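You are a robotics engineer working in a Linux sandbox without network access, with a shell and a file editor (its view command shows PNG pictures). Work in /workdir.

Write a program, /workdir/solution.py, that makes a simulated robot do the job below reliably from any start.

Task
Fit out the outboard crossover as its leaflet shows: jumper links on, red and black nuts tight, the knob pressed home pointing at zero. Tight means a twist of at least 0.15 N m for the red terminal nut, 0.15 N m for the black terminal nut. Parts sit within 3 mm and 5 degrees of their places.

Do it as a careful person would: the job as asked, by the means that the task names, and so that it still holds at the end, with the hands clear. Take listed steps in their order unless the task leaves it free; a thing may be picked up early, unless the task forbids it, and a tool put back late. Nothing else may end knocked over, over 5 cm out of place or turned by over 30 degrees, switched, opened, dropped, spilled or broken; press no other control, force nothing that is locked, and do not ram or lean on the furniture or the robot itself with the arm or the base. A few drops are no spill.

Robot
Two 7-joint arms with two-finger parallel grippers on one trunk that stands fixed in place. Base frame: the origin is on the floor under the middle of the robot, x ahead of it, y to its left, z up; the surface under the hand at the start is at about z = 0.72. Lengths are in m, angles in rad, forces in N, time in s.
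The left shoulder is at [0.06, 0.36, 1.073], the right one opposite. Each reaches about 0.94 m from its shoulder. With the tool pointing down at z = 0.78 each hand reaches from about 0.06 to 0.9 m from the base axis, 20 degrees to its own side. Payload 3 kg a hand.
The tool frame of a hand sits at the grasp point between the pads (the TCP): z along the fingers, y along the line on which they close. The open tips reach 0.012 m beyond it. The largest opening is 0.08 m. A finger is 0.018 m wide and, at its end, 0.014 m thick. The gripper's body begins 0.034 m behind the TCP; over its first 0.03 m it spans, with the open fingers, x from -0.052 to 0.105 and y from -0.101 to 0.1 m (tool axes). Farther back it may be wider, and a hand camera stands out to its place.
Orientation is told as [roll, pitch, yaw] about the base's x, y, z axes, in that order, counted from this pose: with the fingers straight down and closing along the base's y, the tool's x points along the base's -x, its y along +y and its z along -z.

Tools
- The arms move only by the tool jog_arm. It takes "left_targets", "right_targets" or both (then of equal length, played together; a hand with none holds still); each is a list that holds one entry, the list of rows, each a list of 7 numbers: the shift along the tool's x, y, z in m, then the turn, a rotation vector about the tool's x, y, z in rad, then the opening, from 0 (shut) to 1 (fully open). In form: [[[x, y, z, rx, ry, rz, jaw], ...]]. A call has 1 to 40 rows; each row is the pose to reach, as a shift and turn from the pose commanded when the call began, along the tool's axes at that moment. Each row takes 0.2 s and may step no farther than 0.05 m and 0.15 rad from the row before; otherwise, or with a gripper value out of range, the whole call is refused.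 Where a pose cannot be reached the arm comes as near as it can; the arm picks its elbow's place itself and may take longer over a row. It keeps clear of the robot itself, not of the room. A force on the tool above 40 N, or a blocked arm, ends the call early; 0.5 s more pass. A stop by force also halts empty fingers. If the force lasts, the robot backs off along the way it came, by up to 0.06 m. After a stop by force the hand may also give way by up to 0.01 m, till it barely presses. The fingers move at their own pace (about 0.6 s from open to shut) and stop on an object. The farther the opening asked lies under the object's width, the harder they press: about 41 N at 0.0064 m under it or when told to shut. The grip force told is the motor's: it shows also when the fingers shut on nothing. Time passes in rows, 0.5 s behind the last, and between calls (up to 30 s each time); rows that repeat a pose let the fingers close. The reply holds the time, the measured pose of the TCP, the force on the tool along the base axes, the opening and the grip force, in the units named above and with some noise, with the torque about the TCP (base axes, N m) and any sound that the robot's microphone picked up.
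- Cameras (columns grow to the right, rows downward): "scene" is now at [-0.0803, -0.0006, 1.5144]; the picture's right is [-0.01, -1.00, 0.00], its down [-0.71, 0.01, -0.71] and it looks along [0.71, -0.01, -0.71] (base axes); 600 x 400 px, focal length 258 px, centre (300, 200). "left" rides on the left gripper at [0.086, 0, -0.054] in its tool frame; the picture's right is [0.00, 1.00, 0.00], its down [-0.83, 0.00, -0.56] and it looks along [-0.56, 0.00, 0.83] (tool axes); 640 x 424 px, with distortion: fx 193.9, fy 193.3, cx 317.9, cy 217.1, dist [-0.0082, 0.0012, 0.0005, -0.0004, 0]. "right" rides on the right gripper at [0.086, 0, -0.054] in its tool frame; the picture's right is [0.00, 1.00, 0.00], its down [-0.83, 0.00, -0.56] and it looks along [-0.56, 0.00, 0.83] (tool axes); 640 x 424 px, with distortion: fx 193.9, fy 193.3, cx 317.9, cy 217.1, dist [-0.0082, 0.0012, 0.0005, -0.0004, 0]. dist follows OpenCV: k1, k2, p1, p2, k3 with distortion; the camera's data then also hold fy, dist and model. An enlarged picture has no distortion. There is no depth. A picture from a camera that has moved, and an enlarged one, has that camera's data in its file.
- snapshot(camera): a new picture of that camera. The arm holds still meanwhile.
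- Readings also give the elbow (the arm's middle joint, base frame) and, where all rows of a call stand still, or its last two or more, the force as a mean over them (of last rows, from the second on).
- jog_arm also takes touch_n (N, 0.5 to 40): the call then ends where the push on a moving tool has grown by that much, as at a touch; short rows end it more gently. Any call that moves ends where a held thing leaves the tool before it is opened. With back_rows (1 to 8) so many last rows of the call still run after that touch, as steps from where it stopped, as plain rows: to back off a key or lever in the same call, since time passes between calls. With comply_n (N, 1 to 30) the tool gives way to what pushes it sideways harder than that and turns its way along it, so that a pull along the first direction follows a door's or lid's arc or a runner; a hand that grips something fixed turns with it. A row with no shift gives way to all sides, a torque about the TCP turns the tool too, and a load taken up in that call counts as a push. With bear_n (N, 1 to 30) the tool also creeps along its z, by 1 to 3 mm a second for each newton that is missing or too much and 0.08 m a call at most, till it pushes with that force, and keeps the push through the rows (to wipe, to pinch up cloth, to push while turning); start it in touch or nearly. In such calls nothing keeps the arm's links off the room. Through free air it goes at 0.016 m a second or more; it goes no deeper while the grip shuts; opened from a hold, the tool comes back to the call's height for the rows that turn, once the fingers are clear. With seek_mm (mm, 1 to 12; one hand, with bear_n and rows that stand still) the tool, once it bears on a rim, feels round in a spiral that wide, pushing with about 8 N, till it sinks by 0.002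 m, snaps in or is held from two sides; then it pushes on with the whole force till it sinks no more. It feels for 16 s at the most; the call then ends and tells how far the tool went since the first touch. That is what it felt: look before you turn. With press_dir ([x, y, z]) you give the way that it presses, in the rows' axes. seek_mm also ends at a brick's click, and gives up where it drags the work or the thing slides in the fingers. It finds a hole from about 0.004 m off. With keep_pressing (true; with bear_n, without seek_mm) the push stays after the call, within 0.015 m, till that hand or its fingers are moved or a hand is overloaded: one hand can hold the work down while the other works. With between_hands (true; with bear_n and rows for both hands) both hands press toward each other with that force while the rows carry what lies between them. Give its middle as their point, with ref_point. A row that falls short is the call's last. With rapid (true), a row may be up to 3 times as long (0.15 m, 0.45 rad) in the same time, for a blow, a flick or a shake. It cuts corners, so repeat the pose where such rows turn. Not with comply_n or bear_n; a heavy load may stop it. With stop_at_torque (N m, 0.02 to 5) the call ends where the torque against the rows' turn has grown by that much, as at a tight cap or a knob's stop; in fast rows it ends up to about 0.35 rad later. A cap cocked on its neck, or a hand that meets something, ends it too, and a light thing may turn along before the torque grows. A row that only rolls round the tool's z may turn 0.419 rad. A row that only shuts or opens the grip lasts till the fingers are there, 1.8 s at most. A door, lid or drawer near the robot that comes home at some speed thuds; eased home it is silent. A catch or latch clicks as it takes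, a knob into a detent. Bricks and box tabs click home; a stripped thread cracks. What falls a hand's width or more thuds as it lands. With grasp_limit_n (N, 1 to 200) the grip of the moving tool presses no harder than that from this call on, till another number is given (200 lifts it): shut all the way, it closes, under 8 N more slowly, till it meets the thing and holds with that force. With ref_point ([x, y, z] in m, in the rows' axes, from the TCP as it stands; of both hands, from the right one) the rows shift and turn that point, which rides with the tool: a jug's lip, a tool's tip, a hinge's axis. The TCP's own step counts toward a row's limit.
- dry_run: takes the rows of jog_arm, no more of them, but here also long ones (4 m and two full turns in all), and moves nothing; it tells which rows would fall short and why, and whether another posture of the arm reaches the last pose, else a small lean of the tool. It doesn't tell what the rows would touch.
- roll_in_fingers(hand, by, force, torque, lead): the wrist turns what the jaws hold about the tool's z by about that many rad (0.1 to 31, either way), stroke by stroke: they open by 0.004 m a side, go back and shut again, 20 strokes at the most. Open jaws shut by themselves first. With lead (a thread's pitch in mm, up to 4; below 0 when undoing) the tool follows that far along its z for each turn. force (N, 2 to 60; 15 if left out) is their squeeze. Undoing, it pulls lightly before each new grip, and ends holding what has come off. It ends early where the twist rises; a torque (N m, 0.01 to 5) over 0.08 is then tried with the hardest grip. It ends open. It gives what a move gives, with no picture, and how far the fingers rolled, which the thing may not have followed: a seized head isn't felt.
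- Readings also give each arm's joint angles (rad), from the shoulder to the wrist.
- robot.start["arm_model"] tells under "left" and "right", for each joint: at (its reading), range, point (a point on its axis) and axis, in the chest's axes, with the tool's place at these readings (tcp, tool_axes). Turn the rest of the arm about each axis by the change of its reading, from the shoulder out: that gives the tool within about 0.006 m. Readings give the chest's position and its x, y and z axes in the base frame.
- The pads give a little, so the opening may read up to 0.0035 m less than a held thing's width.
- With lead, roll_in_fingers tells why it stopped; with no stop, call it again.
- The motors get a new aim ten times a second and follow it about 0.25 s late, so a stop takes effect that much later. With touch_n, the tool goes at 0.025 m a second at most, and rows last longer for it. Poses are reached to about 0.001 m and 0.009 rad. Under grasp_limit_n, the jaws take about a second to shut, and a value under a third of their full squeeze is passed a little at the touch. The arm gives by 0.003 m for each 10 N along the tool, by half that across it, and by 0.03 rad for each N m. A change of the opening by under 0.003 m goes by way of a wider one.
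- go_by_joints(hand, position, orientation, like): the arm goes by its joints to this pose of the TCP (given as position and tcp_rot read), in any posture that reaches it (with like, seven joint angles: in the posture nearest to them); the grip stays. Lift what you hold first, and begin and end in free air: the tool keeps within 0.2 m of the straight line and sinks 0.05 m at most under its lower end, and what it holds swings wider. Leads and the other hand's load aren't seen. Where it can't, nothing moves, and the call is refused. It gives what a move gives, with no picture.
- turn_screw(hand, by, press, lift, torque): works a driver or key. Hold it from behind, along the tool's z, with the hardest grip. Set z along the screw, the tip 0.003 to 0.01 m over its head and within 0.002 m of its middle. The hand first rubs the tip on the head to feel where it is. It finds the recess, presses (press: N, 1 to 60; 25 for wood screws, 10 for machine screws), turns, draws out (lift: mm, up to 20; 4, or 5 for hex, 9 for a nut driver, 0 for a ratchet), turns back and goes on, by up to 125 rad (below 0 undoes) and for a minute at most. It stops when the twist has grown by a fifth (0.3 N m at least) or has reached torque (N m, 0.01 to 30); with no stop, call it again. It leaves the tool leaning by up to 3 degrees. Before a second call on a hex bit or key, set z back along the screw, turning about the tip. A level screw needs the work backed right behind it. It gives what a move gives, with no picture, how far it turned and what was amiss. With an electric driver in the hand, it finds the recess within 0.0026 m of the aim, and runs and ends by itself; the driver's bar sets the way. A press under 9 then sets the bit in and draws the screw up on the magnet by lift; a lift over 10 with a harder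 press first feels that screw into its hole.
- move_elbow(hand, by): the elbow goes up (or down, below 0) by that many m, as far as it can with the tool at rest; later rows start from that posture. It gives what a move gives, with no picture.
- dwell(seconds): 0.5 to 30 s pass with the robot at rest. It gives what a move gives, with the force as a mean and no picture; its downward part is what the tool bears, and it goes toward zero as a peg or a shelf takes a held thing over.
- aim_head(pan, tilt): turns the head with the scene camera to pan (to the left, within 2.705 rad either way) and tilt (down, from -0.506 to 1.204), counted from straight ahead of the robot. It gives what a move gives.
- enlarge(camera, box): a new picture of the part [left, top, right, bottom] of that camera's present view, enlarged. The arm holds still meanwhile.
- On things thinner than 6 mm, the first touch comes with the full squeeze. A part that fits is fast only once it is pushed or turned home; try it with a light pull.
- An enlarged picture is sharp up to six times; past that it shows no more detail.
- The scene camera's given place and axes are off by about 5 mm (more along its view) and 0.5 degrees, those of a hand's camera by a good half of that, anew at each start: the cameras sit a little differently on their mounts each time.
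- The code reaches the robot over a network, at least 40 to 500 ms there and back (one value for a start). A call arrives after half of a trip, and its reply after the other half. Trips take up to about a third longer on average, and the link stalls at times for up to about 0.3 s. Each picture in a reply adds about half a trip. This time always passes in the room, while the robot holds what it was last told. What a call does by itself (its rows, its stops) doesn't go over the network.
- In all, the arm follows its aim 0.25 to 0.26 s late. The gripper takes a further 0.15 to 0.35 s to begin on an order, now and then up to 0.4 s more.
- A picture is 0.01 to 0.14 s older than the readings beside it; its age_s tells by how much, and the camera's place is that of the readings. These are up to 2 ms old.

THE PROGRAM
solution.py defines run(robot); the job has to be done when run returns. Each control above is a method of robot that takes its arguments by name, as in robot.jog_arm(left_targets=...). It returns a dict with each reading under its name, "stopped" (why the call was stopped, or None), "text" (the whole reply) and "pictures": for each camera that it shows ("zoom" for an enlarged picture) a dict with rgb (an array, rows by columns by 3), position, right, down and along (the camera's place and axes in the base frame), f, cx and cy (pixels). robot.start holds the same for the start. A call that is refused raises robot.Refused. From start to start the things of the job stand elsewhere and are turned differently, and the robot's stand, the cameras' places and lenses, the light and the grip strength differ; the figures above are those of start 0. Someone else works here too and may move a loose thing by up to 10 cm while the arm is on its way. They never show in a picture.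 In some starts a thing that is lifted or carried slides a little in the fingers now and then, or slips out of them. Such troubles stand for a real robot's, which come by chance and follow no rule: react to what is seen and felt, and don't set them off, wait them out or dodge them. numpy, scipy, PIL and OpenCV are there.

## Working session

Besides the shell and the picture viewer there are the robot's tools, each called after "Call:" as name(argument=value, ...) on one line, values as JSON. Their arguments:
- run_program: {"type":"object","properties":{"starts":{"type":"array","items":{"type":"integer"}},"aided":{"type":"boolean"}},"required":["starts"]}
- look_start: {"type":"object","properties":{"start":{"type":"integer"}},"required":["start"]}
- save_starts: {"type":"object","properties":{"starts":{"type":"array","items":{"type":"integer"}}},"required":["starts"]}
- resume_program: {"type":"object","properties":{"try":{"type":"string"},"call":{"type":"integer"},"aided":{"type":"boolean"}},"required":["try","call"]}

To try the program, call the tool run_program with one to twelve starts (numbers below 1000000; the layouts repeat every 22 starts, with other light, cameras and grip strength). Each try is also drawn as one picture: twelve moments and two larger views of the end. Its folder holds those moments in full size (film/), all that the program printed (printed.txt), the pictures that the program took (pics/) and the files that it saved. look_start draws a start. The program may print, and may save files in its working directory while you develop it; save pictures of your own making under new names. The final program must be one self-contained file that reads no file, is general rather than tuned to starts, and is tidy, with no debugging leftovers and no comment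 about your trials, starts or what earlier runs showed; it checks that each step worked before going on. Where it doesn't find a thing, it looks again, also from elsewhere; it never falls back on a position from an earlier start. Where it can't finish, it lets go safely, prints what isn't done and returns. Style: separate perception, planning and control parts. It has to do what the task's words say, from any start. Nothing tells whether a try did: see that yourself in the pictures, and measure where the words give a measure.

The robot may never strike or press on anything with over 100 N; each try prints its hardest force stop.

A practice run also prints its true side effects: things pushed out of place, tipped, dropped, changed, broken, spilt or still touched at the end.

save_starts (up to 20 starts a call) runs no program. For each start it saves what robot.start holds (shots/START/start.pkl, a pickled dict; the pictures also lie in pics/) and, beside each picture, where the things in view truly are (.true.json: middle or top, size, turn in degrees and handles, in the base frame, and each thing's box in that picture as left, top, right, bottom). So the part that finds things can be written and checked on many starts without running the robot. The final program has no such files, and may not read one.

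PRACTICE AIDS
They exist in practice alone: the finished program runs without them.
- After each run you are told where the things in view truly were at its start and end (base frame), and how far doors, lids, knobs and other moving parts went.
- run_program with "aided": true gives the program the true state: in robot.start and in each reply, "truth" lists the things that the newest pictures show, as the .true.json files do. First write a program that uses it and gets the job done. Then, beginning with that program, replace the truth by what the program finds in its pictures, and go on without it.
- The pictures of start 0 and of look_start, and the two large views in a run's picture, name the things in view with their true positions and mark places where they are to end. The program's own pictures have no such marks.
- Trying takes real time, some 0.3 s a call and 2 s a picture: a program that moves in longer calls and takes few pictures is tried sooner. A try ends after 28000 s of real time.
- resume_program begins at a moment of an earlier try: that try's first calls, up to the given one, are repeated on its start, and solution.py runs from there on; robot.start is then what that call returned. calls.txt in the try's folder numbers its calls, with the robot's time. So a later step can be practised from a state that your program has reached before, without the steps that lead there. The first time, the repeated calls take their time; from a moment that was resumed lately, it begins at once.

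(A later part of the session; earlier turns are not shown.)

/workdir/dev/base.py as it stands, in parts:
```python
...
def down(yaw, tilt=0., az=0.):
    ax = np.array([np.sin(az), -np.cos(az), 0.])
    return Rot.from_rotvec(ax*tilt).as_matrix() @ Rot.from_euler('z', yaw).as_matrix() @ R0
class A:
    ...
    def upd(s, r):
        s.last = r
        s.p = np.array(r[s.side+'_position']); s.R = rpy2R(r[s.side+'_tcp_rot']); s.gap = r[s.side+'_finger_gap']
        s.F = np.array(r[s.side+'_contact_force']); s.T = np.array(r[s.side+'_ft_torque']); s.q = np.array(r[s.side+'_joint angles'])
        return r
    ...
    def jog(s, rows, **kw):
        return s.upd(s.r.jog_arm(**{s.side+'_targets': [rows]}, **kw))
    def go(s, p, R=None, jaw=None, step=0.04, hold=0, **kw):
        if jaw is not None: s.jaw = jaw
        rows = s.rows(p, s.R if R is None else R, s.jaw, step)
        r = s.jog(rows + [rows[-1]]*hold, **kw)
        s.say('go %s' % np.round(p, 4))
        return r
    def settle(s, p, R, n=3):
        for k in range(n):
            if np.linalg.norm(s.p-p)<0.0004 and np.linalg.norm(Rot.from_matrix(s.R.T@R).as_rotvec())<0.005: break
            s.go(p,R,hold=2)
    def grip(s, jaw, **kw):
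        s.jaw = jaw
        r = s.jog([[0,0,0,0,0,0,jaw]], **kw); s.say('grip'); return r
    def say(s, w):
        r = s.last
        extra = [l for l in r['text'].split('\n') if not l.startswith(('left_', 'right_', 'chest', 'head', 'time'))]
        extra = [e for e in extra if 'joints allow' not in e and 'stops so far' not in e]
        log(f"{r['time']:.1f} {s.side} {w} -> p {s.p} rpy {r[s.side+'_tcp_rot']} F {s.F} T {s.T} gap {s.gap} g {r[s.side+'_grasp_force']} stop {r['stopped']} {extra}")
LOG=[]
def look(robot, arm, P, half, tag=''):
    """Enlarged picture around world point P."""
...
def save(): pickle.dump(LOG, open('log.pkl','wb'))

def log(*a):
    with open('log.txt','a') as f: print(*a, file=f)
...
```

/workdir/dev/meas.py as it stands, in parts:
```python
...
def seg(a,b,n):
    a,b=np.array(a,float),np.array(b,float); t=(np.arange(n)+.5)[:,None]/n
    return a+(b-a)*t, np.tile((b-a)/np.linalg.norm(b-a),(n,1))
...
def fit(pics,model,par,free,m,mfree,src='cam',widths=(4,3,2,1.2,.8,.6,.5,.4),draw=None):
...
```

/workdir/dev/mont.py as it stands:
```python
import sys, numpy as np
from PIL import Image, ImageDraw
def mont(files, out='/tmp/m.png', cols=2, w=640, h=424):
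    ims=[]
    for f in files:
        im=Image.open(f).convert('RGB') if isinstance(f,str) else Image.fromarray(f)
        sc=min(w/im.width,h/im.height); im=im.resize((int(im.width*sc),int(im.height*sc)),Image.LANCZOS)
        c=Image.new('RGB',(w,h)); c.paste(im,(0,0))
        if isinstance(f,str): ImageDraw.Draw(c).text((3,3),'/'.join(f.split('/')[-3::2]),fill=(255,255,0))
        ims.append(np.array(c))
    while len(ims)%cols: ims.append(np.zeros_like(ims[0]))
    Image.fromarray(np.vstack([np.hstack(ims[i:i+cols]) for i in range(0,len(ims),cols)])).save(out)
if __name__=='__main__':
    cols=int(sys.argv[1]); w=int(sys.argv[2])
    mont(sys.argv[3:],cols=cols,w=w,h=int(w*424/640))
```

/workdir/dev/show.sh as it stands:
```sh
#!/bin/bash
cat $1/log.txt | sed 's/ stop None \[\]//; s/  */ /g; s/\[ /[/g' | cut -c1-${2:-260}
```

View /tmp/m.png

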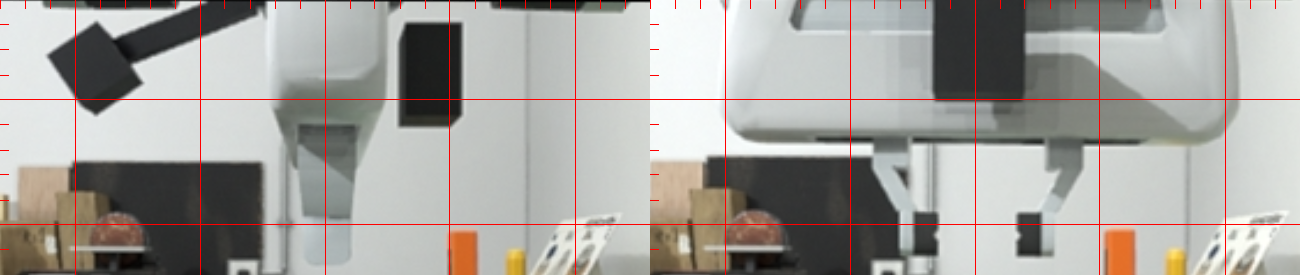

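```bash
cd /workdir/dev; cat > e7.py <<'EOF'
BY=3.12645
def bx(x,y,z): return np.array([0.7060+x*np.cos(BY)-y*np.sin(BY),0.0412+x*np.sin(BY)+y*np.cos(BY),0.778+z])
def run(robot):
    L = A(robot, 'left'); Rr = A(robot, 'right'); Rr.jaw=0.45
    T=bx(-0.006,0.029,0.0277+0.0065)
    Rr.go(T+[0,0,0.02],down(2.2)); Rr.settle(T+[0,0,0.004],down(2.2)); Rr.settle(T-[0,0,0.003],down(2.2))
    Rr.grip(0., grasp_limit_n=200)
    for k in range(22):
        Rr.jog([[0,0,0,0,0,0.02,0.],[0,0,0,0,0,0.04,0.],[0,0,0,0,0,0.04,0.],[0,0,0,0,0,0.04,0.]]); r=Rr.last
        log('tw',r['right_tcp_rot'][2],r['right_ft_torque'],r.get('right_mean force'),r['right_grasp_force'],r['right_finger_gap'],r['stopped'],r.get('heard'))
    Rr.grip(0.45); Rr.go(Rr.p+[0,0,0.1]); Rr.go([0.55,-0.25,0.95],down(0))
    P=np.array([0.6978,0.299,0.741]); ky=0.2054; yaw=-1.5
    L.go(P+[0,0,0.1],down(yaw),jaw=0.6); L.settle(P+[0,0,0.02],down(yaw)); L.settle(P,down(yaw)); L.grip(0.)
    L.go(P+[0,0,0.1]); look(robot,L,L.p+[0,0,-.01],0.03)
    R=down(yaw+BY-ky); T=bx(0.06,-0.004,0.016+0.021+0.004)
    L.go(T+[0,0,0.02],R); L.settle(T,R,4); look(robot,L,L.p+[0,0,-.015],0.04)
    for k in range(16):
        L.jog([[0,0,0.0008,0,0,0,0.]]+[[0,0,0.0016,0,0,0,0.]]*3); r=L.last
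        log('pr',round(L.p[2]-0.778,4),r.get('left_mean force'),r['stopped'],r.get('heard'))
        if r['stopped']: break
    look(robot,L,L.p+[0,0,-.015],0.04); save()
EOF
cat base.py e7.py > ../solution.py
```

```text
(no output)
```

Call:
resume_program(try="008_start2", call=51)

```text
start 2: the program crashed; ended at 310 s after 42 calls; force stops 0; side effects: tp knob is still touched; picture: runs/009_start2/film.png
truly, at the start (base frame, m): outboard crossover middle [0.707, 0.041, 0.759], turned 179.0 degrees; jumper link middle [0.622, 0.189, 0.728], turned -120.0 degrees; jumper link middle [0.767, 0.272, 0.728], turned -8.0 degrees; red terminal nut middle [0.699, -0.095, 0.73], turned -14.0 degrees; red terminal nut middle [0.778, -0.216, 0.73], turned -83.0 degrees; black terminal nut middle [0.83, -0.161, 0.73], turned 173.0 degrees; black terminal nut middle [0.63, -0.236, 0.73], turned -67.0 degrees; treble knob middle [0.698, 0.299, 0.729], turned 12.0 degrees; grille peg middle [0.63, -0.407, 0.755], turned -90.0 degrees; grille peg middle [0.63, -0.449, 0.755], turned -90.0 degrees; grille peg middle [0.63, -0.491, 0.755], turned -90.0 degrees; peg block middle [0.63, -0.47, 0.73], turned -90.0 degrees; grille peg middle [0.63, -0.533, 0.755], turned -90.0 degrees
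truly, at the end (base frame, m): outboard crossover middle [0.706, 0.041, 0.759], turned 179.0 degrees; jumper link middle [0.713, 0.041, 0.792], turned 179.0 degrees; jumper link middle [0.767, 0.272, 0.728], turned -8.0 degrees; red terminal nut middle [0.699, -0.095, 0.73], turned -14.0 degrees; red terminal nut middle [0.778, -0.216, 0.73], turned -83.0 degrees; black terminal nut middle [0.83, -0.161, 0.73], turned 173.0 degrees; black terminal nut middle [0.711, 0.012, 0.796], turned 0.0 degrees; treble knob middle [0.698, 0.3, 0.83], turned 12.0 degrees; grille peg middle [0.63, -0.407, 0.755], turned -90.0 degrees; grille peg middle [0.63, -0.449, 0.755], turned -90.0 degrees; grille peg middle [0.63, -0.491, 0.755], turned -90.0 degrees; peg block middle [0.63, -0.47, 0.73], turned -90.0 degrees; grille peg middle [0.63, -0.533, 0.755], turned -90.0 degrees; slatted grille middle [0.8, -0.435, 0.725], turned -90.0 degrees; leaflet middle [1.017, 0.035, 0.853], turned -84.0 degrees
Traceback (most recent call last):
  File "solution.py", line 71, in run
    L.go(P+[0,0,0.1]); look(robot,L,L.p+[0,0,-.01],0.03)
                       ~~~~^^^^^^^^^^^^^^^^^^^^^^^^^^^^^
  File "solution.py", line 45, in look
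    c0 = robot.start['pictures'][arm.side]
         ~~~~~~~~~~~~~~~~~~~~~~~^^^^^^^^^^
KeyError: 'left'
```

```bash
cd /workdir; d=$(ls -d runs/009*); dev/show.sh $d 170 | grep -v " go "; python3 dev/mont.py 3 480 $(ls $d/pics/*zoom.png | tail -3)
```

```text
261.0 right grip -> p [0.7115 0.0114 0.8093] rpy [0.0, 0.001, 2.197] F [-3.6 -2. 2.6] T [0.02 -0.09 0.04] gap 0.023 g 29.0
tw 2.168 [-0.06, 0.12, 0.08] [0.09, -0.12, 0.38] 29.1 0.023 None None
tw 2.124 [0.04, -0.01, 0.11] [0.06, -0.12, 0.39] 29.3 0.023 None None
tw 2.088 [0.02, -0.06, 0.11] [-0.12, -0.03, 0.38] 28.7 0.023 None None
tw 2.046 [-0.02, -0.02, 0.11] [-3.64, -0.94, 0.98] 28.8 0.0232 None None
tw 2.003 [0.07, -0.09, 0.06] [-1.34, -2.09, 0.92] 29.1 0.0229 None None
tw 1.965 [0.13, -0.11, 0.0] [-3.49, -1.88, 0.71] 28.7 0.0227 None None
tw 1.929 [0.08, -0.13, 0.08] [-0.36, -0.76, 0.38] 29.1 0.0227 None None
tw 1.885 [0.08, -0.1, 0.18] [0.54, -0.04, -0.12] 29.2 0.0227 None None
tw 1.848 [0.01, 0.05, 0.18] [-0.17, 0.26, 0.29] 28.5 0.0227 None None
tw 1.813 [0.05, -0.08, 0.2] [0.21, 0.15, -0.01] 29.1 0.0227 None None
tw 1.77 [0.01, -0.11, 0.31] [-0.13, -0.2, 0.53] 29.1 0.023 None None
tw 1.728 [0.05, -0.09, 0.25] [-0.35, 0.04, 0.68] 28.5 0.0231 None None
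tw 1.689 [-0.01, 0.02, 0.21] [0.15, -0.03, 0.48] 28.9 0.0229 None None
tw 1.651 [-0.01, 0.17, 0.13] [-3.45, -1.5, 0.91] 28.9 0.0229 None None
tw 1.608 [0.01, 0.0, 0.19] [-3.39, -0.93, 0.88] 29.6 0.0229 None None
tw 1.566 [0.06, -0.17, 0.14] [-4.1, -1.81, 1.02] 29.4 0.0229 None None
tw 1.524 [0.05, 0.04, 0.07] [-3.82, -1.12, 0.18] 28.8 0.0229 None None
tw 1.487 [0.02, -0.15, 0.08] [-4.22, -1.26, 0.48] 29.3 0.0229 None None
tw 1.444 [-0.02, 0.17, 0.02] [-1.59, -0.43, 0.22] 28.7 0.0226 None None
tw 1.4 [0.05, -0.14, 0.06] [-0.8, -0.49, 0.65] 28.7 0.0226 None None
tw 1.363 [-0.02, -0.06, 0.03] [-0.24, -0.17, 0.46] 29.3 0.0226 None None
tw 1.326 [0.03, -0.04, 0.05] [0.33, 0.01, 0.32] 29.1 0.0226 None None
292.6 right grip -> p [0.7114 0.0117 0.809 ] rpy [0.0, -0.002, 1.326] F [-0.3 -0.3 0.4] T [-0.03 0.01 -0.02] gap 0.0368 g 0.1
308.5 left grip -> p [0.6973 0.2978 0.7407] rpy [0.002, 0.007, -1.5] F [-0.1 -0.7 -0.4] T [-0.01 -0.04 -0.01] gap 0.0268 g 29.2
```

View /tmp/m.png

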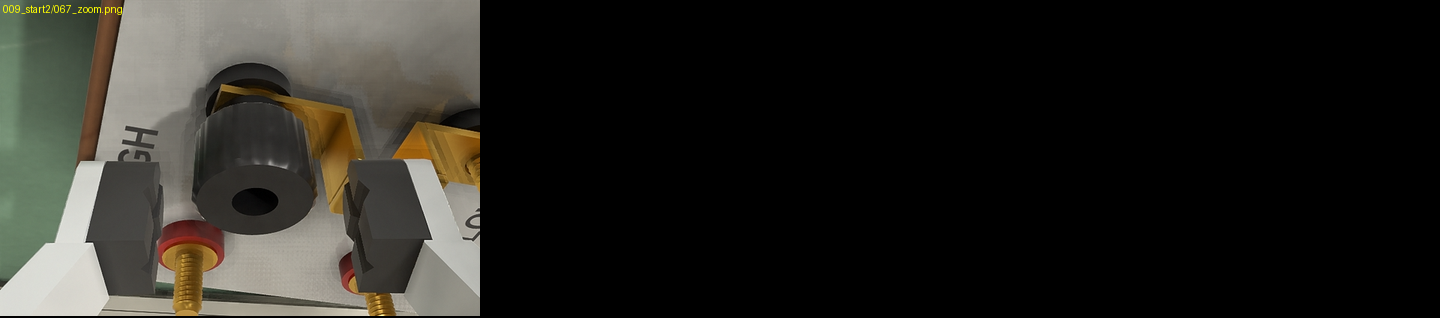

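```bash
cd /workdir/dev; sed -i "s/    c0 = robot.start\['pictures'\]\[arm.side\]/    c0 = dict(f=194,cx=320,cy=212)/" base.py; cat > e8.py <<'EOF'
BY=3.12645
def bx(x,y,z): return np.array([0.7060+x*np.cos(BY)-y*np.sin(BY),0.0412+x*np.sin(BY)+y*np.cos(BY),0.778+z])
def run(robot):
    L = A(robot, 'left'); Rr = A(robot, 'right'); Rr.jaw=0.45
    T=bx(-0.006,0.029,0.0277+0.0065)
    def yaw():
        r=robot.snapshot(camera='right')
        return [t['yaw'] for t in r['truth'] if 'black' in t['name'] and t['centre'][2]>0.78]
    def twist(a,n,**kw):
        r=Rr.jog([[0,0,0,0,0,a*(k+1)/n,0.] for k in range(n)],**kw)
        log('tw',a,kw,r['right_tcp_rot'][2],r['right_ft_torque'],r['right_finger_gap'],(r['stopped'] or '')[:60],r.get('heard'),yaw())
    def regrip(y,dz=0.005):
        Rr.grip(0.45); Rr.go(T-[0,0,dz],down(y)); Rr.settle(T-[0,0,dz],down(y),2); Rr.grip(0.)
    Rr.go(T+[0,0,0.02],down(1.3)); Rr.settle(T+[0,0,0.004],down(1.3)); regrip(1.3); log(yaw())
    for k in range(3): twist(-0.3,6)
    for tq in (0.06,0.1,0.15,0.2,0.25,0.3,0.4,0.5):
        regrip(2.2); twist(1.2,30,stop_at_torque=tq)
    for k in range(2):
        regrip(2.2); twist(1.2,6)
    for tq in (0.1,0.15,0.2,0.25,0.3):
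        regrip(1.2); twist(-0.6,15,stop_at_torque=tq)
    Rr.grip(0.45); Rr.go(Rr.p+[0,0,0.1]); Rr.go([0.55,-0.25,0.95],down(0))
    P=np.array([0.6978,0.299,0.741]); ky=0.2054; yaw=-1.5
    L.go(P+[0,0,0.1],down(yaw),jaw=0.6); L.settle(P+[0,0,0.02],down(yaw)); L.settle(P,down(yaw)); L.grip(0.)
    L.go(P+[0,0,0.1]); look(robot,L,L.p+[0,0,-.01],0.03)
    R=down(yaw+BY-ky); T=bx(0.06,-0.004,0.016+0.021+0.004)
    L.go(T+[0,0,0.02],R); L.settle(T,R,4); look(robot,L,L.p+[0,0,-.015],0.04)
    for k in range(16):
        L.jog([[0,0,0.0008,0,0,0,0.]]+[[0,0,0.0016,0,0,0,0.]]*3); r=L.last
        log('pr',round(L.p[2]-0.778,4),r.get('left_mean force'),(r['stopped'] or '')[:60],r.get('heard'))
        if r['stopped']: break
    look(robot,L,L.p+[0,0,-.015],0.04); save()
EOF
cat base.py e8.py > ../solution.py
```

```text
(no output)
```

Call:
resume_program(try="008_start2", call=51, aided=true)

```text
start 2: the program ran to its end; ended at 448 s after 154 calls; force stops 0; side effects: tp knob is still touched; picture: runs/010_start2/film.png
truly, at the start (base frame, m): outboard crossover middle [0.707, 0.041, 0.759], turned 179.0 degrees; jumper link middle [0.622, 0.189, 0.728], turned -120.0 degrees; jumper link middle [0.767, 0.272, 0.728], turned -8.0 degrees; red terminal nut middle [0.699, -0.095, 0.73], turned -14.0 degrees; red terminal nut middle [0.778, -0.216, 0.73], turned -83.0 degrees; black terminal nut middle [0.83, -0.161, 0.73], turned 173.0 degrees; black terminal nut middle [0.63, -0.236, 0.73], turned -67.0 degrees; treble knob middle [0.698, 0.299, 0.729], turned 12.0 degrees; grille peg middle [0.63, -0.407, 0.755], turned -90.0 degrees; grille peg middle [0.63, -0.449, 0.755], turned -90.0 degrees; grille peg middle [0.63, -0.491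, 0.755], turned -90.0 degrees; peg block middle [0.63, -0.47, 0.73], turned -90.0 degrees; grille peg middle [0.63, -0.533, 0.755], turned -90.0 degrees
truly, at the end (base frame, m): outboard crossover middle [0.706, 0.04, 0.759], turned 178.0 degrees; jumper link middle [0.712, 0.041, 0.792], turned 179.0 degrees; jumper link middle [0.767, 0.272, 0.728], turned -8.0 degrees; red terminal nut middle [0.699, -0.095, 0.73], turned -14.0 degrees; red terminal nut middle [0.778, -0.216, 0.73], turned -83.0 degrees; black terminal nut middle [0.83, -0.161, 0.73], turned 173.0 degrees; black terminal nut middle [0.711, 0.011, 0.796], turned -2.0 degrees; treble knob middle [0.646, 0.046, 0.791], turned 179.0 degrees; grille peg middle [0.63, -0.407, 0.755], turned -90.0 degrees; grille peg middle [0.63, -0.449, 0.755], turned -90.0 degrees; grille peg middle [0.63, -0.491, 0.755], turned -90.0 degrees; peg block middle [0.63, -0.47, 0.73], turned -90.0 degrees; grille peg middle [0.63, -0.533, 0.755], turned -90.0 degrees; leaflet middle [1.017, 0.035, 0.853], turned -84.0 degrees; slatted grille middle [0.8, -0.435, 0.725], turned -90.0 degrees
```

```bash
cd /workdir; d=$(ls -d runs/010*); dev/show.sh $d 170 | grep -v -e " go " -e " grip "; python3 dev/mont.py 3 480 $(ls $d/pics/*zoom.png | tail -3)
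```

```text
[4.0]
tw -0.3 {} 1.597 [0.03, -0.07, -0.05] 0.0227 None [16.0]
tw -0.3 {} 1.899 [-0.02, -0.02, -0.02] 0.0227 None [33.0]
tw -0.3 {} 2.202 [0.05, -0.01, 0.01] 0.0227 None [50.0]
tw 1.2 {'stop_at_torque': 0.06} 1.777 [0.04, 0.0, -0.04] 0.0227 stopped in row 11 (right hand): the torque grew by the amoun None [26.0]
tw 1.2 {'stop_at_torque': 0.1} 2.068 [-0.01, -0.04, -0.04] 0.0227 stopped in row 4 (right hand): the torque grew by the amount None [19.0]
tw 1.2 {'stop_at_torque': 0.15} 2.122 [0.01, -0.06, -0.06] 0.0225 stopped in row 3 (right hand): the torque grew by the amount None [15.0]
tw 1.2 {'stop_at_torque': 0.2} 2.056 [-0.1, 0.13, -0.11] 0.0229 stopped in row 5 (right hand): the torque grew by the amount None [12.0]
tw 1.2 {'stop_at_torque': 0.25} 1.981 [-0.04, 0.12, -0.12] 0.0229 stopped in row 6 (right hand): the torque grew by the amount None [9.0]
tw 1.2 {'stop_at_torque': 0.3} 1.855 [-0.03, 0.06, -0.13] 0.0227 stopped in row 10 (right hand): the torque grew by the amoun None [3.0]
tw 1.2 {'stop_at_torque': 0.4} 1.005 [-0.04, 0.04, 0.16] 0.0232 None [0.0]
tw 1.2 {'stop_at_torque': 0.5} 1.009 [-0.06, -0.13, 0.12] 0.0232 None [-2.0]
tw 1.2 {} 1.004 [0.0, 0.07, 0.07] 0.0233 None [-3.0]
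tw 1.2 {} 1.002 [-0.03, 0.06, 0.11] 0.0234 None [-3.0]
tw -0.6 {'stop_at_torque': 0.1} 1.239 [0.08, 0.11, 0.09] 0.0228 stopped in row 3 (right hand): the torque grew by the amount None [-3.0]
tw -0.6 {'stop_at_torque': 0.15} 1.23 [-0.06, -0.11, 0.22] 0.0228 stopped in row 3 (right hand): the torque grew by the amount None [-3.0]
tw -0.6 {'stop_at_torque': 0.2} 1.263 [-0.02, -0.13, 0.12] 0.0226 stopped in row 3 (right hand): the torque grew by the amount None [-3.0]
tw -0.6 {'stop_at_torque': 0.25} 1.272 [0.0, -0.06, 0.11] 0.023 stopped in row 3 (right hand): the torque grew by the amount None [-3.0]
tw -0.6 {'stop_at_torque': 0.3} 1.293 [0.03, 0.22, 0.06] 0.0227 stopped in row 4 (right hand): the torque grew by the amount None [-2.0]
pr 0.0396 [-0.19, -0.15, -0.38] None
pr 0.0385 [0.23, 0.24, -0.15] None
pr 0.0371 [0.03, -0.24, -0.08] None
pr 0.0358 [-0.08, -0.75, 1.17] None
pr 0.0334 [-0.12, -0.91, -0.96] None
pr 0.0324 [0.22, -0.19, -0.09] None
pr 0.0295 [0.11, 0.13, -0.3] None
pr 0.0288 [0.06, -0.18, -0.27] None
pr 0.0273 [-0.61, -0.13, -0.35] None
pr 0.026 [-0.5, 0.13, -0.32] None
pr 0.0247 [-0.33, -1.77, 2.57] snap
pr 0.0247 [-1.68, -1.24, 6.06] None
pr 0.0247 [-2.81, -1.04, 8.08] None
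pr 0.0247 [-4.73, -0.32, 11.75] None
pr 0.0246 [-5.39, 0.56, 13.88] None
pr 0.0234 [-6.04, 0.26, 14.57] None
```

View /tmp/m.png

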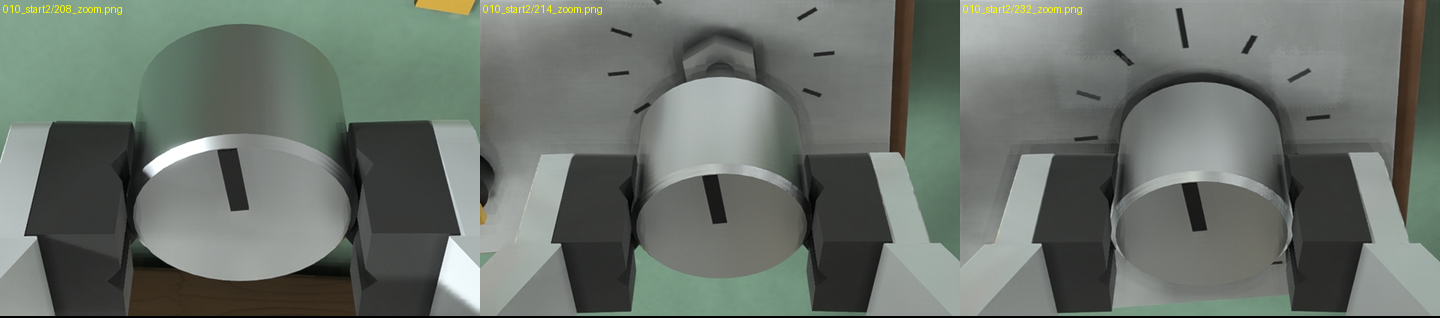

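```bash
cd /workdir/dev; cat > e9.py <<'EOF'
def run(robot):
    for side,sg in (('left',1),('right',-1)):
        H = A(robot, side)
        B=np.array([t['centre'] for t in robot.start['truth'] if 'cross' in t['name']][0]); B[2]=0.778
        for yaw, z, off in [(0,0.87,0.03),(-1.6*sg,0.86,0.02),(-3.2*sg,0.88,0.03),(1.5*sg,0.87,0.04)]:
            p = B + off*np.array([np.cos(yaw),np.sin(yaw),0]); p[2]=z
            H.go(p, down(yaw),hold=4)
            look(robot, H, B, 0.13, 'box')
        H.go([0.62,0.2*sg,0.86], down(0),hold=4)
        for jaw,box in ((1.,[195,250,445,350]),(0.35,[255,255,385,345])):
            H.grip(jaw); H.upd(robot.dwell(seconds=0.5))
            pic=dict(robot.enlarge(camera=side,box=box)['pictures']['zoom']); pic.update(tag='fingers',side=side,tp=H.p,tR=H.R,gap=H.gap); LOG.append(pic)
        H.grip(1.)
        if side=='right':
            H.upd(robot.dwell(seconds=1)); cp,cR=H.p.copy(),H.R.copy(); rng=np.random.default_rng(0); E=[]
            for k in range(40):
                sc=[0.03,0.003,0.0007,0.0007][k%4]; d=rng.normal(size=3)*sc*[1,1,.3]; d=np.clip(d,-.028,.028); w=np.array([0,0,np.clip(rng.normal()*sc*3,-.14,.14)])
                H.jog([[*d,*w,1.]]); cp=cp+cR@d; cR=cR@Rot.from_rotvec(w).as_matrix(); e=[*(H.p-cp),*Rot.from_matrix(H.R@cR.T).as_rotvec()]
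                H.upd(robot.dwell(seconds=0.5)); e+=[*(H.p-cp),*Rot.from_matrix(H.R@cR.T).as_rotvec()]
                H.upd(robot.dwell(seconds=1)); e+=[*(H.p-cp),*Rot.from_matrix(H.R@cR.T).as_rotvec()]; E.append(e)
            E=np.array(E)*1000
            for j in range(4): log('class',j,'mean',E[j::4].mean(0).round(1),'\n  sd',E[j::4].std(0).round(2))
            r=H.jog([[0,0,0,0,0,-0.4*(k+1),1.] for k in range(8)]); H.say('roll')
            r=H.jog([[0,0,0,0,0,0.4*(k+1),1.] for k in range(12)]); H.say('roll')
            r=H.jog([[0,0,0,0,0,-0.4*(k+1),1.] for k in range(4)]); H.say('roll')
        H.go([0.38,0.33*sg,1.13], down(0)); log(H.q, H.last[side+'_elbow'])
    robot.snapshot(camera='scene')
    save()
EOF
cat base.py e9.py > ../solution.py
```

```text
(no output)
```

Call:
run_program(starts=[2,18], aided=true)

```text
start 2: the program ran to its end; ended at 190 s after 159 calls; force stops 2, the hardest at 40 N; side effects: none; picture: runs/011_start2/film.png
truly, at the start (base frame, m): outboard crossover middle [0.707, 0.041, 0.759], turned 179.0 degrees; jumper link middle [0.622, 0.189, 0.728], turned -120.0 degrees; jumper link middle [0.767, 0.272, 0.728], turned -8.0 degrees; red terminal nut middle [0.699, -0.095, 0.73], turned -14.0 degrees; red terminal nut middle [0.778, -0.216, 0.73], turned -83.0 degrees; black terminal nut middle [0.83, -0.161, 0.73], turned 173.0 degrees; black terminal nut middle [0.63, -0.236, 0.73], turned -67.0 degrees; treble knob middle [0.698, 0.299, 0.729], turned 12.0 degrees; grille peg middle [0.63, -0.407, 0.755], turned -90.0 degrees; grille peg middle [0.63, -0.449, 0.755], turned -90.0 degrees; grille peg middle [0.63, -0.491, 0.755], turned -90.0 degrees; peg block middle [0.63, -0.47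, 0.73], turned -90.0 degrees; grille peg middle [0.63, -0.533, 0.755], turned -90.0 degrees
truly, at the end (base frame, m): outboard crossover middle [0.707, 0.041, 0.759], turned 179.0 degrees; jumper link middle [0.622, 0.189, 0.728], turned -120.0 degrees; jumper link middle [0.767, 0.272, 0.728], turned -8.0 degrees; red terminal nut middle [0.699, -0.095, 0.73], turned -14.0 degrees; red terminal nut middle [0.778, -0.216, 0.73], turned -83.0 degrees; black terminal nut middle [0.83, -0.161, 0.73], turned 173.0 degrees; black terminal nut middle [0.63, -0.236, 0.73], turned -67.0 degrees; treble knob middle [0.698, 0.299, 0.729], turned 12.0 degrees; leaflet middle [1.017, 0.035, 0.853], turned -84.0 degrees

start 18: the program ran to its end; ended at 214 s after 159 calls; force stops 2, the hardest at 41 N; side effects: none; picture: runs/011_start18/film.png
truly, at the start (base frame, m): outboard crossover middle [0.715, -0.028, 0.759], turned -98.0 degrees; jumper link middle [0.849, 0.1, 0.728], turned -158.0 degrees; jumper link middle [0.676, 0.172, 0.728], turned -24.0 degrees; red terminal nut middle [0.648, -0.205, 0.73], turned 136.0 degrees; red terminal nut middle [0.801, -0.302, 0.73], turned -22.0 degrees; black terminal nut middle [0.713, -0.193, 0.73], turned 108.0 degrees; black terminal nut middle [0.782, -0.247, 0.73], turned 82.0 degrees; treble knob middle [0.601, 0.197, 0.729], turned -57.0 degrees; grille peg middle [0.63, -0.507, 0.755], turned -90.0 degrees; grille peg middle [0.63, -0.549, 0.755], turned -90.0 degrees; grille peg middle [0.63, -0.591, 0.755], turned -90.0 degrees; peg block middle [0.63, -0.57, 0.73], turned -90.0 degrees; grille peg middle [0.63, -0.633, 0.755], turned -90.0 degrees
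truly, at the end (base frame, m): outboard crossover middle [0.715, -0.028, 0.759], turned -98.0 degrees; jumper link middle [0.849, 0.1, 0.728], turned -158.0 degrees; jumper link middle [0.676, 0.172, 0.728], turned -24.0 degrees; red terminal nut middle [0.648, -0.205, 0.73], turned 136.0 degrees; red terminal nut middle [0.801, -0.302, 0.73], turned -22.0 degrees; black terminal nut middle [0.713, -0.193, 0.73], turned 108.0 degrees; black terminal nut middle [0.782, -0.247, 0.73], turned 82.0 degrees; treble knob middle [0.601, 0.197, 0.729], turned -57.0 degrees; leaflet middle [1.037, 0.019, 0.853], turned -87.0 degrees
```

```bash
cd /workdir; ls runs | tail -2; for d in runs/01[12]*; do dev/show.sh $d 150 | grep -v -e " go " -e " grip "; done; python3 - <<'EOF'
import pickle,sys,glob; sys.path.insert(0,'dev'); from mont import mont
L=pickle.load(open(glob.glob('runs/011*')[0]+'/log.pkl','rb'))
print([(l['gap'],l['rgb'].shape) for l in L if 'gap' in l])
mont([L[4]['rgb'],L[5]['rgb']],cols=1,w=1100,h=600)
EOF
```

```text
011_start18
011_start2
[-0.262 1.581 1.597 1.258 -1.587 1.587 -3.644] [0.3893, 0.3638, 1.0736]
class 0 mean [0.1 -0.7 0.4 -0.2 -0.4 -0.6 0. -0.7 0.5 -0.8 -0.8 -0.2 0. -0.7 0.5 -0.8 -0.7 -0.2] 
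 sd [0.62 0.46 0.79 0.65 1.74 2.73 0.66 0.46 0.74 1.06 1.64 1.81 0.67 0.44 0.72 1.06 1.59 1.81]
class 1 mean [0.2 -0.6 0.7 -0.7 -0.4 -0.1 0.2 -0.6 0.7 -0.8 -0.6 -0.1 0.2 -0.6 0.7 -0.8 -0.8 -0.1] 
 sd [0.54 0.67 0.48 1.08 1.73 2.35 0.51 0.62 0.5 1.09 1.86 2.35 0.51 0.61 0.5 1.06 1.74 2.35]
class 2 mean [0.2 -0.4 0.6 -0.8 -0.7 -2.3 0.2 -0.4 0.6 -0.8 -0.7 -2.1 0.2 -0.4 0.6 -0.8 -0.7 -2.1] 
 sd [0.53 0.46 0.82 1.06 1.68 2.74 0.54 0.46 0.77 1.06 1.68 2.74 0.54 0.46 0.78 1.06 1.68 2.74]
class 3 mean [0.2 -0.6 0.3 -0.8 -0.5 -0.8 0.2 -0.6 0.3 -0.8 -0.8 -0.8 0.2 -0.5 0.3 -0.8 -0.7 -0.8] 
 sd [0.49 0.44 0.55 1.09 1.8 2.39 0.49 0.42 0.53 1.06 1.72 2.39 0.49 0.43 0.53 1.06 1.68 2.39]
206.2 right roll -> p [0.6023 -0.2215 0.8639] rpy [0.023, -0.004, -2.977] F [0.9 0.7 -0.8] T [-0.03 -0.02 0. ] gap 0.0792 g 0.1
209.5 right roll -> p [0.6019 -0.2214 0.8635] rpy [0.0, -0.021, -1.506] F [-0.1 -0.2 -0.1] T [-0.01 -0.02 0.03] gap 0.0792 g 0.1
211.0 right roll -> p [0.6019 -0.2218 0.8638] rpy [-0.023, 0.003, 0.106] F [-0.1 -0.5 -0.1] T [-0.01 0.03 0.02] gap 0.0792 g 0.1
[-0.188 -0.785 0.227 2.595 0.166 1.316 -0.063] [-0.101, -0.31, 1.3538]
[-0.468 1.585 1.599 1.463 -1.585 1.597 -3.639] [0.379, 0.4313, 1.0741]
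class 0 mean [-0.1 0. 0.2 -0.1 0.6 0.3 -0.1 -0.1 0.2 -0.3 0.5 0.6 -0.1 -0.1 0.2 -0.2 0.7 0.4] 
 sd [0.61 0.42 0.28 1.98 2.27 2.06 0.49 0.49 0.23 1.58 1.76 2.59 0.49 0.49 0.21 1.51 1.57 2.52]
class 1 mean [0. -0.2 0.2 -0.2 1. 0.4 0. -0.2 0.2 -0. 0.9 0.3 -0. -0.2 0.2 -0. 0.9 0.4] 
 sd [0.22 0.31 0.51 1.78 2.25 2.83 0.25 0.33 0.43 1.44 1.3 2.6 0.24 0.32 0.44 1.44 1.3 2.68]
class 2 mean [0.1 -0.1 0.3 -0.2 1. 1.2 0.1 -0.1 0.3 -0.1 0.9 0.9 0.1 -0.1 0.3 -0.3 0.8 0.9] 
 sd [0.33 0.36 0.23 1.46 1.63 3.4 0.3 0.42 0.25 1.42 1.35 3.05 0.3 0.43 0.28 1.51 1.38 3.05]
class 3 mean [0.3 -0.1 0.2 -0.4 1.1 -0.5 0.2 -0. 0.2 -0.2 0.9 -0.2 0.2 -0. 0.2 -0.1 0.9 -0.3] 
 sd [0.25 0.47 0.31 1.54 1.55 2.81 0.26 0.48 0.31 1.51 1.42 2.57 0.26 0.48 0.3 1.43 1.41 2.67]
182.7 right roll -> p [0.6082 -0.2153 0.8676] rpy [0.037, -0.031, -2.944] F [0. -0.1 -0.2] T [0.04 -0.04 -0.03] gap 0.0798 g 0.0
185.7 right roll -> p [0.6072 -0.2152 0.8671] rpy [-0.033, -0.035, -1.471] F [0.4 0.1 0. ] T [0.02 -0.06 0.03] gap 0.0798 g 0.1
187.2 right roll -> p [0.6076 -0.2152 0.8672] rpy [-0.038, 0.028, 0.142] F [0.5 -0.1 0.7] T [0. -0.02 0.02] gap 0.0798 g 0.1
[-0.003 -0.77 0.082 2.602 0.058 1.307 0.044] [-0.0994, -0.3533, 1.3554]
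[(0.08, (422, 640, 3)), (0.0286, (422, 640, 3)), (0.08, (422, 640, 3)), (0.0277, (422, 640, 3))]
```

View /tmp/m.png

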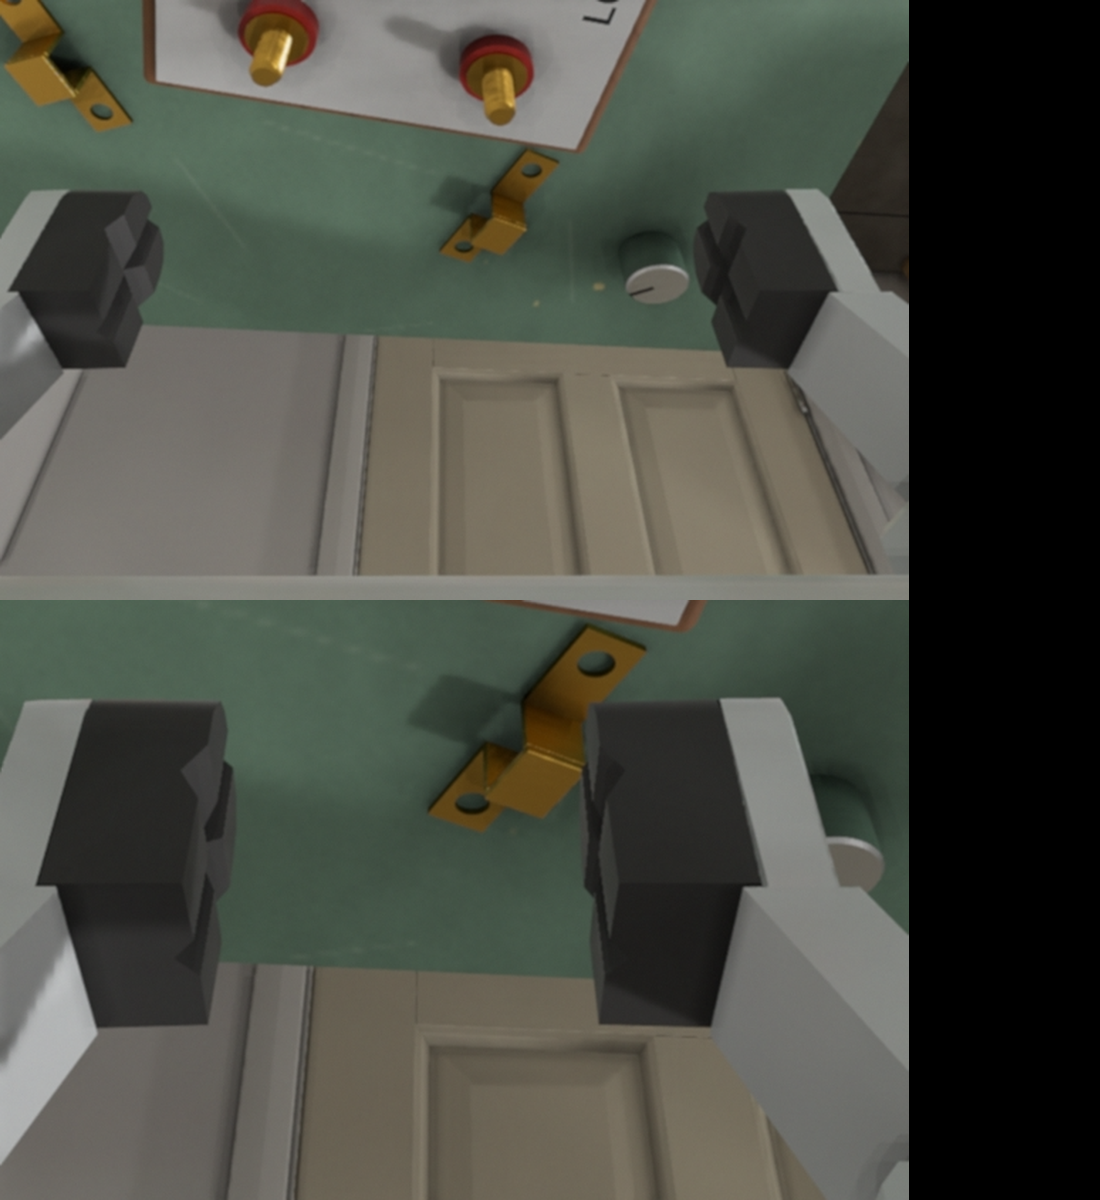

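```bash
cd /workdir; dev/show.sh runs/011_start2 250 | grep stopped; cd dev; cat > meas3.py <<'EOF'
from meas import *
from mont import mont
import meas
par0,_=pickle.load(open('/tmp/boxfit.pkl','rb'))
def box2(q,c):
    E,cy,b=box(q,c); return E[:-3],cy,b
out=[]
for run,xy in (('011_start2',(.707,.041,179)),('011_start18',(.715,-.028,-98))):
    L=pickle.load(open(f'../runs/{run}/log.pkl','rb'))
    for o in (0,6):
        par=dict(par0); par.update(x=xy[0],y=xy[1],z=.778,yaw=np.radians(xy[2]))
        pics=L[o:o+3]
        par,m,ims=fit(pics,box2,par,['x','y','yaw'],np.zeros(7),[0,1,2],widths=(8,6,5,4,3,2))
        par,m,ims=fit(pics,box2,par,['x','y','z','yaw'],m,[0,1,2,3,4,5],widths=(1.5,1,.7,.5))
        out.append((run,o,m))
pickle.dump(out,open('/tmp/mounts.pkl','wb'))
EOF
python3 meas3.py | sed "s/, 'hx.*}//"
```

```text
24.2 right go [0.737 0.041 0.87 ] -> p [0.6412 -0.0623 0.9278] rpy [-0.005, 0.005, -0.005] F [0.4 -0.4 -0.1] T [0.07 -0.01 -0.03] gap 0.08 g 0.0 stop stopped in row 9 (left hand): the force on the tool passed its limit at 40 N (the readings are from 
26.2 right go [0.7064 0.061 0.86 ] -> p [0.6714 -0.0323 0.91 ] rpy [0.056, -0.012, 0.534] F [-0.1 -1.3 -0.1] T [0.07 0.02 0.03] gap 0.08 g 0.0 stop stopped in row 6 (right hand): the force on the tool passed its limit at 40 N (the readings are from a
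median res mm [0.2  0.19 0.11]
{'x': 707.04, 'y': 41.29, 'z': 778.0, 'yaw': 3128.31 mount [-0.6965  1.1293 -1.0812  0.      0.      0.      0.    ]
median res mm [0.15 0.11 0.08]
{'x': 707.01, 'y': 41.27, 'z': 774.98, 'yaw': 3116.87 mount [-0.2971 -0.0563  1.4656  2.9084 -5.0088  9.8853  0.    ]
median res mm [0.32 0.37 0.27]
{'x': 705.4, 'y': 42.8, 'z': 778.0, 'yaw': 3133.22 mount [-2.6116 -2.7824  3.019   0.      0.      0.      0.    ]
median res mm [0.14 0.16 0.12]
{'x': 707.0, 'y': 41.06, 'z': 779.49, 'yaw': 3110.3 mount [-2.2193 -3.4367  1.4364 -2.9827 -8.3661 20.8452  0.    ]
median res mm [0.25 0.23 0.29]
{'x': 713.78, 'y': -27.66, 'z': 778.0, 'yaw': -1711.68 mount [2.6832 2.0221 0.2795 0.     0.     0.     0.    ]
median res mm [0.18 0.16 0.14]
{'x': 713.87, 'y': -27.51, 'z': 634.75, 'yaw': -1729.94 mount [  3.2826 -79.0608 118.6063  -4.1484  -7.7578  16.2853   0.    ]
median res mm [0.28 0.29 0.29]
{'x': 714.94, 'y': -28.37, 'z': 778.0, 'yaw': -1712.29 mount [1.263  0.1397 4.2602 0.     0.     0.     0.    ]
median res mm [0.21 0.24 0.22]
{'x': 713.87, 'y': -27.17, 'z': 765.44, 'yaw': -1693.89 mount [  0.3215  -6.3128  14.6406   1.5492   7.8779 -16.1457   0.    ]
```

```bash
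cd /workdir/dev; cat > meas4.py <<'EOF'
from meas import *
from mont import mont
# finger pictures expressed in the tool frame; nominal mount, fitted correction
C0=np.array([[0,1,0],[-.828,0,-.5606],[-.5606,0,.828]]).T
def tool(p): q=dict(p); q.update(position=np.array([.086,0,-.054]),right=C0[:,0],down=C0[:,1],along=C0[:,2]); return q
def fingers(gap):
    def f(q,c):
        E=[]; g=gap/2+q['g']; w=q['w']; zt=q['zt']
        for s in(-1,1):
            E+=[seg([w,s*(g+q['t']),zt+.001],[w,s*(g+q['t']),.008],10),     # pad / shell
                seg([q['ws'],s*(g+q['t2']),zt+.002],[q['ws'],s*(g+q['t2']),.008],8),       # shell outside
                seg([q['xt'],s*(g+.001),q['ze']],[q['xt'],s*(g+.009),q['ze']],8),       # tip
                seg([-w,s*(g+.001),zt],[-w,s*(g+.008),zt],8),
                seg([w,s*(g+.001),zt],[w,s*(g+.009),zt],8),
                seg([-w+.001,s*(g+q['t3']),zt],[w-.002,s*(g+q['t3']),zt],8),
                seg([-w+.001,s*g,zt],[-.004,s*g,zt],5)]
        return E,[],[]
    return f
if __name__=='__main__':
  ims=[]
  for run in ('011_start2','011_start18'):
    L=pickle.load(open(f'../runs/{run}/log.pkl','rb'))
    for o in (4,10):
        import meas
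        pics=[tool(p) for p in L[o:o+2]]
        par=dict(x=0,y=0,z=0,yaw=0,g=0,w=.0088,ws=.0088,zt=-.005,t=.0095,t2=.0137,t3=.0085,xt=.008,ze=.0118)
        class M:
            k=0
            def __call__(s,q,c): return fingers(s.gap)(q,c)
        mod=M(); cam0=meas.cam
        def cam1(p,m,src): mod.gap=p['gap']; return cam0(p,m,src)
        meas.cam=cam1
        m0=dict(pickle.load(open('/tmp/m0.pkl','rb')))[(run,o)] if False else {('011_start2',4):[-.8,1.5,-1],('011_start2',10):[-2.6,-2.8,3],('011_start18',4):[2.7,2,.3],('011_start18',10):[1.3,.1,4.2]}[(run,o)]
        m=np.r_[np.array(m0)*1e-3,0,0,0,0]
        par,m,im=fit(pics,mod,par,[],m,[0,1,2],widths=(2,1.5,1))
        par,m,im=fit(pics,mod,par,['g','t','t2','t3','ze','w'],m,[0,1,2,4,5],widths=(1,.7,.5,.4))
        meas.cam=cam0; ims+=im
  mont(ims[:4],cols=2)
EOF
python3 meas4.py | grep "'x'" | sed "s/'x.*'yaw': 0.0,//" | sed -n '2~2p'
```

```text
{ 'g': 0.01, 'w': 8.8, 'ws': 8.8, 'zt': -5.0, 't': 9.43, 't2': 14.42, 't3': 8.3, 'xt': 8.0, 'ze': 10.45} mount [-0.7478  1.404  -0.4756  0.     -1.6346  3.2056  0.    ]
{ 'g': -0.23, 'w': 8.67, 'ws': 8.8, 'zt': -5.0, 't': 9.68, 't2': 14.56, 't3': 8.51, 'xt': 8.0, 'ze': 10.74} mount [-3.653  -3.0663  2.7414  0.      0.3755  6.9734  0.    ]
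{ 'g': -0.41, 'w': 8.57, 'ws': 8.8, 'zt': -5.0, 't': 9.53, 't2': 14.51, 't3': 8.32, 'xt': 8.0, 'ze': 10.33} mount [2.558  2.0044 1.0089 0.     0.8885 0.3919 0.    ]
{ 'g': -0.5, 'w': 8.5, 'ws': 8.8, 'zt': -5.0, 't': 9.68, 't2': 14.5, 't3': 8.42, 'xt': 8.0, 'ze': 10.52} mount [ 1.4019  0.9903  4.3001  0.      0.6566 -2.2227  0.    ]
```

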